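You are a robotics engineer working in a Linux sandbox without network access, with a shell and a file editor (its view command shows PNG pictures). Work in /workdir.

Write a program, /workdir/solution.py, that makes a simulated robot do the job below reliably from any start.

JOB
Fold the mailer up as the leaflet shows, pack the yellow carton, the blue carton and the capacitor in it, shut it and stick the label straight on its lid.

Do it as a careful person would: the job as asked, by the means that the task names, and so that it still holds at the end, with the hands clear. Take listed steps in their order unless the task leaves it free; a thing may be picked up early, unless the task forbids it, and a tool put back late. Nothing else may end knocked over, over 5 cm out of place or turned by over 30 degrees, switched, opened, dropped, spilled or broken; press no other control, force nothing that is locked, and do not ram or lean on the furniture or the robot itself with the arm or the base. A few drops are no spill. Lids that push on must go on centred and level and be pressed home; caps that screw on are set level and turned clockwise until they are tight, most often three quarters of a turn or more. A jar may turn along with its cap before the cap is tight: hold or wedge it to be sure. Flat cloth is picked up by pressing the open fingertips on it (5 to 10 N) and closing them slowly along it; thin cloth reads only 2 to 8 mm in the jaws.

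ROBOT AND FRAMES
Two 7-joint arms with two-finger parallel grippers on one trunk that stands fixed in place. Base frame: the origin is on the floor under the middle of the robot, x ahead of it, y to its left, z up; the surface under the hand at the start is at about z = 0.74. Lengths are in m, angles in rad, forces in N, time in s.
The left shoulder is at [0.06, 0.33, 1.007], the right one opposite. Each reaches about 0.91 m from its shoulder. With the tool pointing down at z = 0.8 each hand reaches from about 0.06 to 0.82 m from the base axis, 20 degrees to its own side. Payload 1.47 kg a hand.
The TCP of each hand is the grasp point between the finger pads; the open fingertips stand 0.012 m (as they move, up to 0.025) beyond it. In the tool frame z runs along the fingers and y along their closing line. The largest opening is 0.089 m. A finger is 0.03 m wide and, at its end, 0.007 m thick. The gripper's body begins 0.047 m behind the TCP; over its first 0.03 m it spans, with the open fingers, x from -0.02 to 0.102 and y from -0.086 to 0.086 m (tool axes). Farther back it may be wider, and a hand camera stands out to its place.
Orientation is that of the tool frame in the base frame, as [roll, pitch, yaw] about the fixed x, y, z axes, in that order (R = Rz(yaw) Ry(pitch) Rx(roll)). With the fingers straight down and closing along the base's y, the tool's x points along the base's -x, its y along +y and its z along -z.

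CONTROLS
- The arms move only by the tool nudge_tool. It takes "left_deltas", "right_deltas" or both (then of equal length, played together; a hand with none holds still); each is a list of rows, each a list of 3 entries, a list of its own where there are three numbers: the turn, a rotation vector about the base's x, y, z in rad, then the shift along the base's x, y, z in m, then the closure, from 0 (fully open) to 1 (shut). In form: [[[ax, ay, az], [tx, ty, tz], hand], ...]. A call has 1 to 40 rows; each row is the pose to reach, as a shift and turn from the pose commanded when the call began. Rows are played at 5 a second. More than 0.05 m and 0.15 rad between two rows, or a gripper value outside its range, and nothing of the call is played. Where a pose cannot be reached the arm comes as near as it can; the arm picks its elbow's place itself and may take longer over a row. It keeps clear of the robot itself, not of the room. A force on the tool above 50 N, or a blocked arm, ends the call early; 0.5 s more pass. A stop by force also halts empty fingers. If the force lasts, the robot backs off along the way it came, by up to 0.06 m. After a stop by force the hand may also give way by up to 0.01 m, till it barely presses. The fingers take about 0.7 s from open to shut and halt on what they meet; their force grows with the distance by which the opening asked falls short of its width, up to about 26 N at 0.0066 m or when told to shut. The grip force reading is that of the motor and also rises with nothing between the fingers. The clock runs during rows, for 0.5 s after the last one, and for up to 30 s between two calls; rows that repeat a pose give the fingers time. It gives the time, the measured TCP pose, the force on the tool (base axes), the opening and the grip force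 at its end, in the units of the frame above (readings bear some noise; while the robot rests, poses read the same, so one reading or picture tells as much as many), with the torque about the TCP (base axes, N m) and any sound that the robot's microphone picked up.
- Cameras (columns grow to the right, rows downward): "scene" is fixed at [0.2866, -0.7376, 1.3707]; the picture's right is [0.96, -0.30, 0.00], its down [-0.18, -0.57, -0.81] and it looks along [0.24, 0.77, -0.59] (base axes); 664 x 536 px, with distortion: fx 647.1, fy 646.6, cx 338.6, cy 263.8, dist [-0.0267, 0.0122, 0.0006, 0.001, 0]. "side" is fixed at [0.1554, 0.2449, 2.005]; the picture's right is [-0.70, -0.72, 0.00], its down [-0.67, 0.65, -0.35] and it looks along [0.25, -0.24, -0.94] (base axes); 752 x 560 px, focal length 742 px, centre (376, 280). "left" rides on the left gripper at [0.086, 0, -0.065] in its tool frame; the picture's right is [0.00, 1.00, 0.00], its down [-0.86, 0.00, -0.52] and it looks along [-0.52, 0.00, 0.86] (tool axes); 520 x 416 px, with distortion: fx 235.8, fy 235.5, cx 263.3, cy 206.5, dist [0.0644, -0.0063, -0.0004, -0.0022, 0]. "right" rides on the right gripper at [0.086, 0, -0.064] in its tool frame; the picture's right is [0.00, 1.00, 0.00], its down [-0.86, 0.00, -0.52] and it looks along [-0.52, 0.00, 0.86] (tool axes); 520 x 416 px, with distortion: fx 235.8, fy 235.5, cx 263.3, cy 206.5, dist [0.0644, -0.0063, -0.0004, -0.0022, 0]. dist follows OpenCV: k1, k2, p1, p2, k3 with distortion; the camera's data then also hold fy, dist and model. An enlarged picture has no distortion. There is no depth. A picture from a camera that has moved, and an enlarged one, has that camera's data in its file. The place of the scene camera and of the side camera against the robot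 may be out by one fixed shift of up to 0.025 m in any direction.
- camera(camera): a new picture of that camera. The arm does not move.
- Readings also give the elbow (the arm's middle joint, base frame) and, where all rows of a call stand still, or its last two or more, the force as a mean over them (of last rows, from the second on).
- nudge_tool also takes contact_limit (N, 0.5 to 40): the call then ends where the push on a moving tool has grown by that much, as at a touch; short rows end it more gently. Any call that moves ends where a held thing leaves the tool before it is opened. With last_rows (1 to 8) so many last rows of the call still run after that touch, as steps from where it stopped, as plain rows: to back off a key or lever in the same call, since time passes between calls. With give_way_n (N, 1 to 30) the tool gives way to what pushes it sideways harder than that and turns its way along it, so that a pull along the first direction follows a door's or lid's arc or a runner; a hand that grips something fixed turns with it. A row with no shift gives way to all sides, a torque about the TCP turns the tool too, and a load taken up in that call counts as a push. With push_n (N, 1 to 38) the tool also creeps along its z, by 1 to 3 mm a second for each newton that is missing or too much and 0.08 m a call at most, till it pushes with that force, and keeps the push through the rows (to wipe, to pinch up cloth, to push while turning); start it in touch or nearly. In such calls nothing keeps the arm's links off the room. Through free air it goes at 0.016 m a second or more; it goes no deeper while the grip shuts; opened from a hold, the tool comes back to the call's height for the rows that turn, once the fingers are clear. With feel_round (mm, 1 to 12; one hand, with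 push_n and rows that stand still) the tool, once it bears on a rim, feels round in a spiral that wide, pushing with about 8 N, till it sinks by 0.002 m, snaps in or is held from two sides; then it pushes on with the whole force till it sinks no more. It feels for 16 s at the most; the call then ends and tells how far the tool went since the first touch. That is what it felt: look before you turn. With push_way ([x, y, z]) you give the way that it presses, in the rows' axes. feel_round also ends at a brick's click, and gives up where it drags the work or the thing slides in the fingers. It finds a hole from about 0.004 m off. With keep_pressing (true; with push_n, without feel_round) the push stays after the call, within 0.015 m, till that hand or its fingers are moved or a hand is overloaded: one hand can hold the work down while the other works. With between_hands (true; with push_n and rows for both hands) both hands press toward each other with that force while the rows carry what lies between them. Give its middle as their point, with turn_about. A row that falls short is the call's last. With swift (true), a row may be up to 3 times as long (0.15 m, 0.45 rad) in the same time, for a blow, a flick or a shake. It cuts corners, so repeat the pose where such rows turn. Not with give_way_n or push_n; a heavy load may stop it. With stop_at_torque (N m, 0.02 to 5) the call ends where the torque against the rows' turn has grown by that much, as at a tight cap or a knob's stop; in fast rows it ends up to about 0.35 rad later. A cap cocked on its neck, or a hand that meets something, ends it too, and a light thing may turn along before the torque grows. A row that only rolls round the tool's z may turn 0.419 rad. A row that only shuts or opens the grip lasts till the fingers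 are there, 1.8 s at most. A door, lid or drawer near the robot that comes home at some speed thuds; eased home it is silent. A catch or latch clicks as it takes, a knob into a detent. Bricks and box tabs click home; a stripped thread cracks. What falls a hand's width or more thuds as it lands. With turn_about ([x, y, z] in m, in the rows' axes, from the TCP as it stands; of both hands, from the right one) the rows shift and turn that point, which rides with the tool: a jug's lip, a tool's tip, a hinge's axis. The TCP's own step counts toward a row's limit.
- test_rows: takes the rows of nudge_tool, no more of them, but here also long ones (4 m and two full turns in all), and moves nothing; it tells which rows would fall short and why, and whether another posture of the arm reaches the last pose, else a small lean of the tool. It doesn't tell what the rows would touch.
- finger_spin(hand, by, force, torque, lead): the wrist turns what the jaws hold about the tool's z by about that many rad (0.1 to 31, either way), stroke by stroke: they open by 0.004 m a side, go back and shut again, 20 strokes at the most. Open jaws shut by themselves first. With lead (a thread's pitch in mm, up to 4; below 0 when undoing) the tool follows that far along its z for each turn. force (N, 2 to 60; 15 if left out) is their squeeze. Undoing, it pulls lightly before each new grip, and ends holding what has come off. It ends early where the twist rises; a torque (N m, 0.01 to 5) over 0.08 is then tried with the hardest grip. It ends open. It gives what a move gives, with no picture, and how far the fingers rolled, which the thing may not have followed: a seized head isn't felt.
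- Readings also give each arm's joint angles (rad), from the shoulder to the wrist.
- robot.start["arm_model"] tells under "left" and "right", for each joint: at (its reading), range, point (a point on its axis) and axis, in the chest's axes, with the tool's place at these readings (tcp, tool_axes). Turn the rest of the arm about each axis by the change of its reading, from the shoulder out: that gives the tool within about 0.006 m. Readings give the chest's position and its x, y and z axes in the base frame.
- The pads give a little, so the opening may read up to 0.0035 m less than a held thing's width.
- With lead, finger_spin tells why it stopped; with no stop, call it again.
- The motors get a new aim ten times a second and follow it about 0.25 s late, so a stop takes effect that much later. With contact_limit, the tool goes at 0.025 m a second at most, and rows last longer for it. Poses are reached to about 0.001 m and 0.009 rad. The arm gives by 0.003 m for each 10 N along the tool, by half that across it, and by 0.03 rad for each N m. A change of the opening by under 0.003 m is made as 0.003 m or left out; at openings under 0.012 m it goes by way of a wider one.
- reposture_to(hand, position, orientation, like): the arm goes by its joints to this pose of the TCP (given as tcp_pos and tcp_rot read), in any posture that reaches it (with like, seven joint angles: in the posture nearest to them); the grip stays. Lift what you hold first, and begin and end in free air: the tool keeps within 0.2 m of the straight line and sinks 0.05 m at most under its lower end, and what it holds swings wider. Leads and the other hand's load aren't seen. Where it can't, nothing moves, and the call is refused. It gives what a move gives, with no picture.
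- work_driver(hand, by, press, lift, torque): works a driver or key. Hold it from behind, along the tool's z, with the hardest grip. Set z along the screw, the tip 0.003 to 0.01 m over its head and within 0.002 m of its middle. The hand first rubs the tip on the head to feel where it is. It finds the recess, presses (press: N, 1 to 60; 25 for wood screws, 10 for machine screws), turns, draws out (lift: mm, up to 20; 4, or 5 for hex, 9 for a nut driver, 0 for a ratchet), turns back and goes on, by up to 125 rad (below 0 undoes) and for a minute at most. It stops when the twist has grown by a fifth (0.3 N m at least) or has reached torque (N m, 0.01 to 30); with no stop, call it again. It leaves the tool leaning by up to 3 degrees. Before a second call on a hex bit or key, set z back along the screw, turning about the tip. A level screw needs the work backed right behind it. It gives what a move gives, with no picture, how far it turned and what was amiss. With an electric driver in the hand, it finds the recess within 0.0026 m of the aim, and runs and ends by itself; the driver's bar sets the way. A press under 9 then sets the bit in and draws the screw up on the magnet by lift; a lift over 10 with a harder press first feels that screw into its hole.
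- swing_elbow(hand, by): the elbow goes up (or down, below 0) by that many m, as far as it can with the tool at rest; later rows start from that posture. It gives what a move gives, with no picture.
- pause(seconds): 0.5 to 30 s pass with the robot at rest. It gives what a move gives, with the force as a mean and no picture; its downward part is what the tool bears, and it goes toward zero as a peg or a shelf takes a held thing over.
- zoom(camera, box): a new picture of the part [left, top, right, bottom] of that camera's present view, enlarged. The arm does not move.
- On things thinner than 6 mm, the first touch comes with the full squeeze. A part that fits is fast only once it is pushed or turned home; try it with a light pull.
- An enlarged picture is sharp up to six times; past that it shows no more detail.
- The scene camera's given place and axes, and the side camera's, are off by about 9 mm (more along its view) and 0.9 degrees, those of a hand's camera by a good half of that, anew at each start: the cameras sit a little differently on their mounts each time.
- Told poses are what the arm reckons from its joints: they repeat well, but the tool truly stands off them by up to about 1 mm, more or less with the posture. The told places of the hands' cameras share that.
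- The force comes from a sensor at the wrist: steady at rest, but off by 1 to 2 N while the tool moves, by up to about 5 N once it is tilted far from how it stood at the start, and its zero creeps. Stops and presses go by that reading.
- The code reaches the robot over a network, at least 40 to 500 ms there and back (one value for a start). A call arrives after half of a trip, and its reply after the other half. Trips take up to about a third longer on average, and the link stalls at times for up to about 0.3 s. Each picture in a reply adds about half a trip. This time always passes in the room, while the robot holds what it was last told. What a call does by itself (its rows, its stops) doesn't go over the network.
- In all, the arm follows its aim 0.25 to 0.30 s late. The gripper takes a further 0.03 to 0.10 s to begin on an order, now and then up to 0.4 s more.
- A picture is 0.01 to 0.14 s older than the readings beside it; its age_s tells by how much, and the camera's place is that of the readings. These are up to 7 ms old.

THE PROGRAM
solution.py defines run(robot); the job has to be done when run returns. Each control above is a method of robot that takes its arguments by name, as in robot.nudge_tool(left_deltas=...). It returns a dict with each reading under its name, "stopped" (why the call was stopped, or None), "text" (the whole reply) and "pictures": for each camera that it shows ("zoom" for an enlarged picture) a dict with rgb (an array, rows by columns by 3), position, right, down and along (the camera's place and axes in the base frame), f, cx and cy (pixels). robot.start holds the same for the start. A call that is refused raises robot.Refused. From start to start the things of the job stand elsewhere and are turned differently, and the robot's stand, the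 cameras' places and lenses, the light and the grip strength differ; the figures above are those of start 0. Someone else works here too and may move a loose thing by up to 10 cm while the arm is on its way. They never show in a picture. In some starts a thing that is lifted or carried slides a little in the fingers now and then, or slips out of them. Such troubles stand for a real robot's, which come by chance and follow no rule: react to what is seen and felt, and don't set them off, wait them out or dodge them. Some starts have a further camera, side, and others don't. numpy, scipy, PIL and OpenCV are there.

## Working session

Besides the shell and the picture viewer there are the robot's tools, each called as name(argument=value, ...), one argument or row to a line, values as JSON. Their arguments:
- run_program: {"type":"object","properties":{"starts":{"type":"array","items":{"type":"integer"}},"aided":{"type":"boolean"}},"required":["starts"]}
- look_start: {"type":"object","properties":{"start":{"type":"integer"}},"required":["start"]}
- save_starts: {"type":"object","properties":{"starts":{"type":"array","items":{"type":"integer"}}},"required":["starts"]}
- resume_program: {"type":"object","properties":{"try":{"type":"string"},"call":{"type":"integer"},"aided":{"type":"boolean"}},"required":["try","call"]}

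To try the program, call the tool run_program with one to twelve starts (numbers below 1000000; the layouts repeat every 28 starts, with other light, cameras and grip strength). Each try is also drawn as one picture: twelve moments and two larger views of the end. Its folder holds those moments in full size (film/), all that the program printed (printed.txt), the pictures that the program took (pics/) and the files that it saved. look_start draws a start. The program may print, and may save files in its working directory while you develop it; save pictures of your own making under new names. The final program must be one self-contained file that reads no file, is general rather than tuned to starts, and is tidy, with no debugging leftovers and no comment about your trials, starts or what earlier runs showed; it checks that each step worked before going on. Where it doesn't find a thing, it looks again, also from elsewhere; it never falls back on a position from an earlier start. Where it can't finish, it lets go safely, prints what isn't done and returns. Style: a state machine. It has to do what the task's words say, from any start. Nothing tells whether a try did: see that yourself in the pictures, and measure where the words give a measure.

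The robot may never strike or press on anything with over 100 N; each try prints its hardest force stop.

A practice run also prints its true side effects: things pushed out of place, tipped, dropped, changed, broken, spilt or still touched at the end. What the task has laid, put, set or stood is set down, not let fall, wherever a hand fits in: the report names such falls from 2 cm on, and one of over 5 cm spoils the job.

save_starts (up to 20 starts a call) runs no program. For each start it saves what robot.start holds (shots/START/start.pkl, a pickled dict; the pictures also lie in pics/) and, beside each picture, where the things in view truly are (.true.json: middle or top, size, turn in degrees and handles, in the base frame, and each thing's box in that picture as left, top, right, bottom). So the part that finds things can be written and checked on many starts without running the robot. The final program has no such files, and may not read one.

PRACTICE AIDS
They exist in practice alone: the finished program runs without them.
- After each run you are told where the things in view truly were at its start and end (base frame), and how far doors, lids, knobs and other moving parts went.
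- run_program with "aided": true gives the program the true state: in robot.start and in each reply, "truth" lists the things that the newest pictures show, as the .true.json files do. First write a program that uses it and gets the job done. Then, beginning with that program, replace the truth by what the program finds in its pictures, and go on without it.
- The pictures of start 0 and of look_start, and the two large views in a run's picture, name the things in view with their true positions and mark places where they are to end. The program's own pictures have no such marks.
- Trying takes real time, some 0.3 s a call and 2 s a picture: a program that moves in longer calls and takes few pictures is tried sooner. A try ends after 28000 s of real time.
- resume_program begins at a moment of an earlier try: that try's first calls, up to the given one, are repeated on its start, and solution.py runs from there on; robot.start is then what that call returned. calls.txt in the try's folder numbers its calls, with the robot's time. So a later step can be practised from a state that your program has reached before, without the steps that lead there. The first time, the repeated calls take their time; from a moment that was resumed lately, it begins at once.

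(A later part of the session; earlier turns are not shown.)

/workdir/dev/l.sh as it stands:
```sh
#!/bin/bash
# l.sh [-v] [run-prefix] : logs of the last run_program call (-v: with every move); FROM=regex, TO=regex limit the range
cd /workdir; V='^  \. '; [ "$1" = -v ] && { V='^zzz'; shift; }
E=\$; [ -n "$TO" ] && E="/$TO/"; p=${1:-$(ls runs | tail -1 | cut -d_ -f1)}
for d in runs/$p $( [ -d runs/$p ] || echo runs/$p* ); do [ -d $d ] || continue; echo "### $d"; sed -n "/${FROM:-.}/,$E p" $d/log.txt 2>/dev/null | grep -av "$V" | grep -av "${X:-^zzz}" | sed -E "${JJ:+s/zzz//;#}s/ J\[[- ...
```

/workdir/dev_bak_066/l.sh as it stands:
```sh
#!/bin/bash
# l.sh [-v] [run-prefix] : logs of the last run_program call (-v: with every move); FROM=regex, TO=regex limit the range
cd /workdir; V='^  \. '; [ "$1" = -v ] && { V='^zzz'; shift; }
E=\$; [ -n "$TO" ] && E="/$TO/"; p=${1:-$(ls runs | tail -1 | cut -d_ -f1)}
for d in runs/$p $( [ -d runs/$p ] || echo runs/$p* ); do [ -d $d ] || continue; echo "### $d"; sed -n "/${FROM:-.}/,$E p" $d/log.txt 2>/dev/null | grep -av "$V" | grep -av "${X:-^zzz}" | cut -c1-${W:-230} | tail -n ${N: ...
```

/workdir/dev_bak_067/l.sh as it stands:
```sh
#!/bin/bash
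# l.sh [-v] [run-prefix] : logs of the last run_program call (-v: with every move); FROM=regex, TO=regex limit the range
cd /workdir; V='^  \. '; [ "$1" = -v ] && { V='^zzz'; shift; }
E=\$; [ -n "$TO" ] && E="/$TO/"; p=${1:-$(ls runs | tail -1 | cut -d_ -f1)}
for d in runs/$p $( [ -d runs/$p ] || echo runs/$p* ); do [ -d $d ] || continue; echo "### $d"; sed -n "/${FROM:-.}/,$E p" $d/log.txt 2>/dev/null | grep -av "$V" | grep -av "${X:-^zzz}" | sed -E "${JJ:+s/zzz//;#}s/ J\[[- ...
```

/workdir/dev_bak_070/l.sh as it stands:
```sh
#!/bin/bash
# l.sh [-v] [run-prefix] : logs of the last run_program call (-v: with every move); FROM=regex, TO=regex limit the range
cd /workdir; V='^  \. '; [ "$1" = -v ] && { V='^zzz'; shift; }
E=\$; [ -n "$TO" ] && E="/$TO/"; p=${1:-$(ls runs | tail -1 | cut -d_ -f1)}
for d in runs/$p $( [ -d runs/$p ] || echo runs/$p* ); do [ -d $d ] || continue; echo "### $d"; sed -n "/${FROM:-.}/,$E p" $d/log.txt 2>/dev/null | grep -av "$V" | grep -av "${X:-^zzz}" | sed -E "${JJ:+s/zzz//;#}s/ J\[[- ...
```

```bash
cd /workdir && FROM='== left wing' JJ=1 N=400 W=330 dev/l.sh -v 071_start11 | head -24; echo; FROM='== peel' JJ=1 N=400 W=330 dev/l.sh -v 071_start15 | head -40
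```

```text
### runs/071_start11
== left wing call 343 t884 real1363 J [118,-14,-121,146,-67,12,-119] [42,14,-2,97,13,50,114]
  . 344 t886 ease l [-83.4,-18.9,41.8] [1.5,-0.8,-1.9] g9.7 J[116,-14,-118,146,-63,13,-123] | 
  . 345 t888 back_out l [-83.4,-19.2,42.8] [1.5,-0.4,-1.3] g39.6 J[116,-14,-118,146,-63,13,-123] | 
  . 346 t889 back_out l [-83.6,-35.3,85] [1.7,-0.5,-1.2] g39.6 J[73,-15,-73,151,-51,19,-133] | 
  . 347 t891 rise l [-83.6,-35.4,240.4] [1.6,-0.5,-1.1] g39.6 J[63,-38,-48,139,-43,55,-139] | 
  . 348 t893 rest l [-218.7,-119.8,260.7] [0.9,0.6,-1.1] g0.0 J[47,-41,-47,129,-29,82,-122] | 
  . 349 t895 rest r [238.4,-70.3,259.8] [-0.6,0.1,-0.4] g0.0 J[41,6,-5,100,1,73,116] | 
  . repo 350 r 1 [41,6,-5,100,1,73,116] [147,-37,-89,98,-37,85,-120] 5.5s
  * 351 t904 hold_wall r [86.7,-34.8,170.8] [0.2,0.6,-0.4] g33.8 J[175,-62,-92,94,-83,85,-94] | right hand : row 8 (row 8: joint 1 at its end (1 is at the shoulder); short by 0.005 m and 0.017 rad)
  * 352 t905 hold_wall r [87.1,-34.1,164.8] [-0.7,0.6,0] g33.8 J[175,-62,-92,94,-83,85,-94] | right hand : row 1 (row 1: joint 1 at its end (1 is at the shoulder); short by 0.026 m and 0.0 rad)
!! left wing: right hand out of reach, approached as far as the arm can: row 1 (row 1: joint 1 at its end (1 is at the shoulder); short by 0.026 m and 0.0 rad)
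  . 353 t906 rest l [-218.7,-119.5,260.6] [1,0.5,-1] g0.0 J[47,-40,-47,129,-29,82,-122] | 
  . 354 t908 back_out r [87.1,-48.1,206.7] [-0.2,0.4,-0.4] g33.8 J[175,-59,-89,93,-79,88,-94] | 
  * 355 t909 rise r [88.3,-48.2,232.3] [-0.2,0.6,-0.3] g33.8 J[175,-51,-92,91,-72,85,-97] | right hand : row 1 (row 1: joint 1 at its end (1 is at the shoulder); short by 0.007 m and 0.0 rad)
  . 356 t912 rest r [237.9,-70.8,260.7] [-0.7,0.4,-0.6] g0.0 J[150,-55,-77,96,-54,97,-111] | 
== left wing call 356 t912 real1387 J [47,-40,-47,129,-29,82,-122] [150,-55,-77,96,-54,97,-111]
  . 357 t913 rest l [-218.7,-119.6,260.6] [1,0.3,-1.2] g0.0 J[47,-40,-47,129,-29,82,-122] r [237.9,-70.8,260.6] [-0.7,0.2,-0.6] g0.0 J[150,-55,-77,96,-54,97,-111] | 
  . repo 358 r 0 [150,-55,-77,96,-54,97,-111] [43,6,-8,100,1,74,116] 6.1s
  . 359 t923 view_from l [-96.4,-42.3,259] [1.8,-0.1,-0.5] g0.0 J[6,-22,-10,135,17,54,87] r [106.7,-20.6,257.5] [0.1,0.4,-0.7] g0.0 J[44,14,-4,98,13,49,115] | 
  look 361 lr sup 0.91 err [1.4,-0.5,-0.3] moved [0.6,0.1,-0.2]
  . 362 t926 rest l [-218.8,-120.8,260.1] [0.8,0.3,-1.2] g0.0 J[-2,-25,-11,131,-5,73,88] r [238.6,-69.5,260.5] [-0.5,0.4,-0.5] g0.0 J[42,6,-7,100,1,74,116] | 
  . repo 363 r 1 [42,6,-7,100,1,74,116] [149,-21,-102,99,-21,77,-132] 5.6s
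  * 364 t934 hold_wall l [-218.5,-120.5,260] [0.9,0.4,-1] g0.0 J[-2,-25,-11,131,-5,73,88] r [87,-33.7,171.3] [0,0.2,-0.9] g33.8 J[175,-64,-89,93,-85,87,-94] | right hand : row 8 (row 8: joint 1 at its end (1 is at the shoulder); short by 0.006 m and 0.017 rad)

### runs/071_start15
== peel call 401 t1003 real1645 J [73,-27,-43,133,-11,47,127] [27,-19,-2,133,14,47,107]
  . 402 t1007 view_from l [-226.6,-58.4,260.2] [-0.1,0.1,-0.1] g0.0 J[66,-29,-41,127,-19,76,123] r [297.9,57.6,183.9] [1,-0.2,-0.4] g89.0 J[19,-5,-11,133,-20,36,82] | 
  item 403 labe sup 1.00 err [0.7,0.7,-0.4]
  . 404 t1009 rest l [-226.7,-58.2,260] [-0.1,-0.2,-0.1] g0.0 J[66,-29,-41,127,-19,76,123] r [234,-73.4,260.4] [0.7,0.2,-0.4] g0.0 J[27,-21,-10,128,-3,73,78] | 
  . repo 405 r 0 [27,-21,-10,128,-3,73,78] [16,-21,-0,128,-0,73,-40] 3.2s
  reach 406 14 every row is in reach
  . 407 t1016 peel_label r [287,39.9,100.4] [0.7,-0.6,-0.3] g30.1 J[12,9,18,147,-106,62,64] | LAB [330.6,100.2,76] yaw-36 tilt 0 
  . 408 t1017 peel_label r [317.2,80.7,79.4] [1,-0.5,-0.2] g30.1 J[8,17,14,141,-114,61,66] | LAB [330.6,100.2,76] yaw-36 tilt 0 
  . 409 t1020 peel_label r [318.1,82.5,77.7] [1.1,-1,0.7] g0.3 J[8,17,14,141,-115,61,66] | LAB [329.5,97.2,81] yaw-36 tilt 38 
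  . 410 t1025 peel_label r [318.8,82.8,135.4] [1,-0.6,-0.6] g0.3 J[7,7,14,143,-109,55,58] | LAB [329.5,97.2,123] yaw-36 tilt 46 
  . 411 t1026 peel_label r [318.7,82.4,185.5] [0.9,-0.6,-0.2] g0.3 J[7,-2,14,143,-104,51,50] | LAB [329.4,96.2,174] yaw-36 tilt 47 
== stick call 411 t1026 real1669 J [65,-29,-41,127,-19,76,123] [7,-2,14,143,-104,51,50]
  reach 412 4 every row is in reach
  . 413 t1030 stick_label r [19.2,-22.1,147] [0.6,-0.9,-0.5] g0.3 J[25,4,32,144,-109,55,56] | LAB [18.9,-4.5,135] yaw0 tilt 47 
  . 414 t1034 stick_label r [19.2,-21.6,70.7] [0.6,-0.6,-0.6] g0.3 J[28,20,30,142,-117,66,66] | LAB [19,-0.5,64] yaw0 tilt 13 
  . 415 t1037 view_from l [68.9,-1.9,197.8] [-0.3,0,-0.1] g0.0 J[68,41,-32,64,6,93,132] | 
  laid 416 sup 0.99 [-2.2,-0.5,-0.1,14.8] true [-1,-0.5,0.1]
  . 417 t1042 pin l [19.2,20.7,64.2] [-0.5,-0.1,0] g0.0 J[69,32,-36,105,23,51,115] | 
  . 418 t1045 bear l [18.3,19.7,61.2] [-0.9,-1.9,8] g0.0 J[69,32,-36,105,24,50,114] | 
  . 419 t1046 stick_label l [18.3,19.7,61.2] [-0.9,-1.8,8.2] g0.0 J[69,32,-36,105,24,50,114] r [19.4,-22.1,75.6] [0.7,-0.8,-0.4] g9.9 J[28,19,30,143,-117,66,65] | LAB [20,-0.6,63] yaw0 tilt 13 
  . 420 t1049 stick_label l [18.4,19.8,61.2] [-0.9,-1.7,8.1] g0.0 J[69,32,-36,105,24,50,114] r [19.5,-49.8,76.5] [0.6,-0.8,-0.1] g9.9 J[30,17,33,145,-113,67,66] | LAB [20,-1.6,60] yaw0 tilt 3 
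  . 421 t1052 stick_label l [18.4,19.8,61.2] [-1.1,-1.8,7.9] g0.0 J[69,32,-36,105,24,50,114] r [19.7,-119.8,217] [0.8,-0.7,-0.4] g9.9 J[35,-21,36,153,-82,50,42] | LAB [20,-1.6,60] yaw0 tilt 3 
  . repo 422 r 0 [35,-21,36,153,-82,50,42] [30,-28,26,146,-56,57,48] 1.7s
  * 423 t1054 ease l [18.5,20.2,61.6] [-0.2,0.1,0.1] g0.0 J[74,34,-41,105,28,51,112] | stopped in row 2 (left hand): the arm was blocked (arm near the other arm)
!! stick: stopped in row 2 (left hand): the arm was blocked (arm near the other arm); the commanded pose is now the measured one
  * 424 t1055 back_out l [18.4,20.4,61.6] [-0.1,0,-0.3] g0.0 J[74,34,-41,105,28,51,112] | left hand : row 1 (row 1: the arm would meet the other arm; short by 0.023 m and 0.0 rad)
  * 425 t1056 back_out l [18.4,20.4,61.6] [-0.1,-0.1,0] g0.0 J[74,34,-41,105,28,51,112] | left hand : row 1 (row 1: the arm would meet the other arm; short by 0.023 m and 0.0 rad)
  * 426 t1057 back_out l [18.4,20.4,61.6] [-0.2,-0.3,0.1] g0.0 J[74,34,-41,105,28,51,112] | left hand : row 1 (row 1: the arm would meet the other arm; short by 0.023 m and 0.0 rad)
  * 427 t1059 rest r [118,-72.5,277] [0.6,-0.7,-0.4] g9.9 J[103,-30,-35,144,-75,85,59] | stopped in row 1 (left hand): the arm was blocked (arm near the other arm)
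  * 428 t1060 rest r [118.2,-73.1,276.6] [0.9,-0.3,-0.5] g6.7 J[114,-35,-43,143,-78,92,60] | stopped in row 1 (left hand): the arm was blocked (arm near the other arm)
  * 429 t1061 rest r [117.8,-73,277.5] [0.6,-0.8,-0.4] g7.0 J[114,-35,-43,143,-78,92,60] | stopped in row 1 (left hand): the arm was blocked (hand on something outside)
== stick call 429 t1061 real1726 J [74,34,-41,105,28,51,112] [114,-35,-43,143,-78,92,60]
  * 430 t1062 view_from l [18.4,20.2,61.6] [-0.5,-0.1,0.1] g0.0 J[74,34,-41,105,28,51,112] r [117.8,-73,277.4] [0.6,-0.7,-0.2] g7.0 J[114,-35,-43,143,-78,92,60] | stopped in row 1 (left hand): the arm was blocked (hand on something outside)
!! stick: stopped in row 1 (left hand): the arm was blocked (hand on something outside); the commanded pose is now the measured one
  * 431 t1063 back_out l [18.4,20.3,61.6] [-0.5,-0.2,0.2] g0.0 J[74,34,-41,105,28,51,112] | left hand : row 1 (row 1: the arm would meet the other arm; short by 0.023 m and 0.0 rad)
  * 432 t1064 back_out l [18.4,20.3,61.6] [-0.4,0,0.2] g0.0 J[74,34,-41,105,28,51,112] | left hand : row 1 (row 1: the arm would meet the other arm; short by 0.023 m and 0.0 rad)
  * 433 t1065 back_out l [18.4,20.3,61.6] [-0.4,0.1,0.3] g0.0 J[74,34,-41,105,28,51,112] | left hand : row 1 (row 1: the arm would meet the other arm; short by 0.023 m and 0.0 rad)
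  * 434 t1065 rest r [117.8,-73.1,277.4] [0.5,-0.6,-0.3] g4.5 J[114,-35,-43,143,-78,92,60] | stopped in row 1 (left hand): the arm was blocked (hand on something outside)
  * 435 t1066 rest r [117.8,-73.1,277.4] [0.6,-0.7,-0.4] g4.5 J[114,-35,-43,143,-78,92,60] | stopped in row 1 (left hand): the arm was blocked (hand on something outside)
```

```bash
cd /workdir && FROM='== capacitor' N=400 W=250 dev/l.sh -v 071_start21 | head -70; ls runs/071_start21/*item* | tail -20; cat dev/show.py
```

```text
### runs/071_start21
== capacitor call 251 t647 real1067 J [-26,-31,69,120,17,76,125] [12,-40,15,141,10,78,102]
  . 252 t650 rest l [-224.7,-115.5,259.9] [0.3,-0,0.4] g0.0 | 
  . repo 253 l 1 [-6,-65,13,151,12,93,92] [62,-71,-23,150,-22,98,-89] 4.5s
  . 254 t659 fetch l [-238.9,240.8,87.5] [-0.1,0.2,0.2] g46.0 | 
  item 255 capa sup 0.75 err [-2.3,0.4,0.2]
  . 256 t661 fetch l [-236,236.5,41.4] [-0.1,-0.2,0.2] g46.0 | 
  . 257 t663 fetch l [-236.5,236.8,9.9] [-0.2,0,0.3] g46.0 | 
  . 258 t665 fetch l [-236.9,236.9,10.3] [-0.2,0,0.2] g30.0 | 
  * 259 t671 put_down l [-127.6,-9.2,89.6] [0.1,0.2,0.3] g22.4 | stopped in row 27 (left hand): the held thing left the tool
!! capacitor: stopped in row 27 (left hand): the held thing left the tool; the commanded pose is now the measured one
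  . 260 t672 back_out l [-128,-17.6,133.6] [-0.1,0.2,0.1] g22.4 | 
  . 261 t674 rise l [-127.4,-17.4,240] [0,0.1,-0.1] g22.4 | 
  . 262 t676 rest l [-225.4,-114.4,259.8] [0.1,-0.1,-0.1] g0.0 | 
  . 263 t677 rest r [230,-53.8,260.2] [-0.3,-0.2,-0.2] g0.0 | 
== capacitor call 263 t677 real1098 J [67,-73,-25,150,-24,101,-113] [12,-40,15,140,10,78,102]
  . 264 t681 view_from l [-94.9,-45,258.9] [0,0.5,-0.1] g0.0 r [107,-18.7,259.3] [-0.5,0.1,0] g0.0 | 
  look 266 lr sup 1.00 err [0.5,-0.7,0] moved [1.4,0.1,-0.4]
  . 267 t686 view_from l [23.3,-28.2,242.1] [-0.3,0.1,0.4] g88.8 r [229,-52.8,260.5] [-0.3,0,-0.2] g0.0 | 
  item 268 capa sup 0.26 err [10.7,-53.9,-3.2]
  . 269 t691 view_from l [-152.9,-44.8,253.8] [0.4,0.5,0.3] g0.0 | 
  . 271 t696 view_from l [-161.3,-18.7,256.3] [0.1,0.2,0.4] g0.0 | 
  item 272 capa sup 0.70 err [-2.1,0.4,-0.6]
  . 273 t702 fetch l [-166.9,-12.4,94.5] [0.6,0.6,0.3] g63.3 | 
  item 274 capa sup 0.00 err [-2.1,0.4,-0.6]
  . 275 t704 rise l [-166,-13.2,240.9] [0.7,0.7,0] g63.3 | 
  . 276 t707 view_from l [-206.1,-60.7,254.2] [0.2,0.3,0] g0.0 | 
  . 278 t712 view_from l [-214.8,-34.1,256] [-0.1,0.4,0.1] g0.0 | 
  item 279 capa sup 0.57 err [-2,0.9,-0.7]
  . 280 t717 fetch l [-167.1,-12.2,94.1] [0.6,0.7,0.5] g63.3 | 
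  item 281 capa sup 0.00 err [-2,0.9,-0.7]
  . 282 t719 rise l [-166.7,-12.4,240.9] [0.4,0.8,0.1] g63.3 | 
  . 283 t722 view_from l [-206.3,-60.7,254.6] [0.3,0.6,0.1] g0.0 | 
  . 285 t727 view_from l [-215.7,-33.6,255.6] [0.2,0.3,0.1] g0.0 | 
  item 286 capa sup 0.57 err [-2.3,1.1,-0.5]
  . 287 t732 fetch l [-167.2,-12.8,94] [0.5,1,0.3] g63.3 | 
  item 288 capa sup 0.00 err [-2.3,1.1,-0.5]
  . 289 t734 rise l [-167.1,-13.1,240.5] [0.2,0.8,0.1] g63.3 | 
  . 290 t737 view_from l [-206.6,-60.8,254] [0.2,0.5,-0.2] g0.0 | 
  . 292 t742 view_from l [-215.4,-33.7,256.2] [-0.1,0.4,-0.1] g0.0 | 
  item 293 capa sup 0.57 err [-1.9,1.4,-0.4]
  . 294 t747 fetch l [-167.4,-11.9,94.4] [0.5,0.9,0.2] g63.3 | 
  item 295 capa sup 0.00 err [-1.9,1.4,-0.4]
  . 296 t750 rise l [-166.9,-12.5,240.3] [0.7,0.9,0.1] g63.3 | 
  . 297 t752 view_from l [-206.8,-60.7,254.5] [0.3,0.5,0.4] g0.0 | 
  . 299 t757 view_from l [-216.1,-33.3,255.7] [0,0.4,0.3] g0.0 | 
  item 300 capa sup 0.50 err [-2,1.4,-0.9]
  . 301 t762 fetch l [-167.6,-12.9,94.5] [0.7,0.9,0] g63.3 | 
  item 302 capa sup 0.00 err [-2,1.4,-0.9]
  . 303 t765 rise l [-166.9,-12.9,240.3] [0.7,0.8,0] g63.3 | 
  . 304 t768 view_from l [-206.6,-61,254.1] [0.3,0.3,0.1] g0.0 | 
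  . 306 t772 view_from l [-215.8,-33.4,255.6] [0.4,0.4,0.2] g0.0 | 
  item 307 capa sup 0.57 err [-2,1.1,-0.4]
!! capacitor: the capacitor is not where it is expected
  . 308 t774 rest l [-226.1,-116.1,260.1] [-0.1,0.5,0.2] g0.0 | 
  . 309 t775 rest r [229,-52.7,260.4] [-0.3,0.2,-0.3] g0.0 | 
== capacitor call 309 t775 real1212 J [-23,-70,21,150,20,97,77] [11,-40,15,140,10,79,102]
  . 310 t777 view_from l [-94.1,-45.4,258.6] [0.1,1,-0.2] g0.0 r [106.7,-17.5,259.4] [-0.1,0.3,-0.1] g0.0 | 
  look 312 lr sup 0.99 err [0.4,-0.9,0.1] moved [-0.1,-0.2,0.1]
  . 313 t784 fetch l [-166.7,-11.7,93.9] [0.7,1.1,0] g63.3 r [228.9,-52.9,260.2] [0.1,-0.1,0] g0.0 | 
  item 314 capa sup 0.00 err [-2,1.1,-0.4]
  . 315 t786 rise l [-166.1,-11.9,240.4] [0.7,1.1,-0.4] g63.3 | 
  . 316 t789 view_from l [-206.1,-60.4,253.7] [0.5,0.4,-0.1] g0.0 | 
  . 318 t794 view_from l [-215,-33.4,256.3] [0,0.2,0] g0.0 | 
  item 319 capa sup 0.60 err [-1.7,1.4,-0.3]
  . 320 t799 fetch l [-166.9,-11.9,94.1] [0.8,0.8,0] g63.3 | 
  item 321 capa sup 0.00 err [-1.7,1.4,-0.3]
  . 322 t801 rise l [-167,-11.8,240.3] [0.4,0.8,0] g63.3 | 
  . 323 t804 view_from l [-206.3,-59.7,253.9] [0.2,1.1,-0.5] g0.0 | 
  . 325 t809 view_from l [-215.9,-32.3,255.9] [0.4,0.3,0] g0.0 | 
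runs/071_start21/d0314_item.pkl
runs/071_start21/d0319_item.pkl
runs/071_start21/d0321_item.pkl
runs/071_start21/d0326_item.pkl
runs/071_start21/d0328_item.pkl
runs/071_start21/d0333_item.pkl
runs/071_start21/d0335_item.pkl
runs/071_start21/d0340_item.pkl
runs/071_start21/d0342_item.pkl
runs/071_start21/d0347_item.pkl
runs/071_start21/d0354_item.pkl
runs/071_start21/d0359_item.pkl
runs/071_start21/d0361_item.pkl
runs/071_start21/d0366_item.pkl
runs/071_start21/d0368_item.pkl
runs/071_start21/d0373_item.pkl
runs/071_start21/d0375_item.pkl
runs/071_start21/d0380_item.pkl
runs/071_start21/d0382_item.pkl
runs/071_start21/d0387_item.pkl
exec(open('/workdir/dev/offline.py').read().split("if __name__")[0])
def draw(views, solids_list, out, tint=None):
    ims=[]
    for v,(shot,jpg,*_) in views:
        im=cv2.cvtColor(cv2.imdecode(jpg,1),cv2.COLOR_RGB2BGR)
        im=(im*(0.6+0.4*v.seen[...,None])).astype(np.uint8)
        for solids,col in zip(solids_list,((0,255,0),(0,0,255),(255,0,0))):
            m=paint([v.project(s) for s in solids],v.shape)
            cv2.drawContours(im,cv2.findContours(m,cv2.RETR_LIST,cv2.CHAIN_APPROX_NONE)[0],-1,col,1)
        ims.append(cv2.resize(im,(520,int(520*im.shape[0]/im.shape[1]))))
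        if tint: ims.append(cv2.resize(cv2.cvtColor((255*v.tint(tint)).astype(np.uint8),cv2.COLOR_GRAY2BGR),ims[-1].shape[1::-1]))
    H=max(i.shape[0] for i in ims); ims=[np.pad(i,((0,H-i.shape[0]),(0,0),(0,0))) for i in ims]
    if len(ims)>2: ims=[np.vstack(ims[k:k+2]) for k in range(0,len(ims)-1,2)]
    cv2.imwrite(out,np.hstack(ims))
NAMES = {'front wall': 'front', 'back wall': 'back', 'tuck flap': 'tuck', 'outer wall': 'outer', 'wall top': 'top', 'inner wall': 'inner', 'lid wing': 'wing'}
def true_name(n):
    n = n[7:]
    for k, v in NAMES.items(): n = n.replace(k, v)
    return n
def true_mailer(T,base={}):
    t=T['mailer']; return Mailer(Frame(1000*t['centre'][0],1000*t['centre'][1],t['yaw']),{**base,**{true_name(n):x['now'] for n,x in T.items() if 'now' in x}})
if __name__=='__main__':
    f=sys.argv[1]; f=f if f[0]=='/' else '/workdir/'+f
    D=pickle.load(open(f,'rb')); V=views_of(D['views'])
    if 'mailer' in os.path.basename(f):
        m,fit=fit_mailer(V,Mailer(Frame(*D['frame']),D['angles']),min(D['slack'],30.),D['creases'])
        print(np.round(frame_values(m.frame),1),fit.support,{k:round(m.angles[k]) for k in D['creases']})
        draw(list(zip(V,D['views'])),[m.solids()]+([true_mailer(D['T'],D['angles']).solids()] if 'mailer' in D['T'] else []),'/workdir/v/show.png',len(sys.argv)>2 and 'mailer')
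    else:
        it,fit=fit_item(V,D['name'],Item(Frame(*D['frame']),D['size']),D['slack']); print(np.round(frame_values(it.frame),1),fit.support,D['T'].get(D['name']))
        draw(list(zip(V,D['views'])),[it.solids(),Item(Frame(*D['frame']),D['size']).solids()],'/workdir/v/show.png',len(sys.argv)>2 and D['name'])
```

```bash
cd /workdir && python3 dev/show.py runs/071_start21/d0314_item.pkl t && cp v/show.png v/a.png && python3 dev/show.py runs/071_start21/d0319_item.pkl t && python3 - <<'E'
from PIL import Image
a=Image.open('/workdir/v/a.png'); b=Image.open('/workdir/v/show.png')
W=Image.new('RGB',(max(a.size[0],b.size[0]),a.size[1]+b.size[1])); W.paste(a,(0,0)); W.paste(b,(0,a.size[1])); W.save('/workdir/v/m.png')
E
```

```text
[337.9 216.9   3.6] 0.0 {'name': 'capacitor', 'centre': [0.34, 0.216, 0.749], 'size': [0.047, 0.03, 0.019], 'yaw': 4.0, 'tilt': 0, 'foot_top_z': [0.74, 0.759]}
[338.2 217.3   3.7] 0.6 {'name': 'capacitor', 'centre': [0.34, 0.216, 0.749], 'size': [0.047, 0.03, 0.019], 'yaw': 4.0, 'tilt': 0, 'foot_top_z': [0.74, 0.759]}
```

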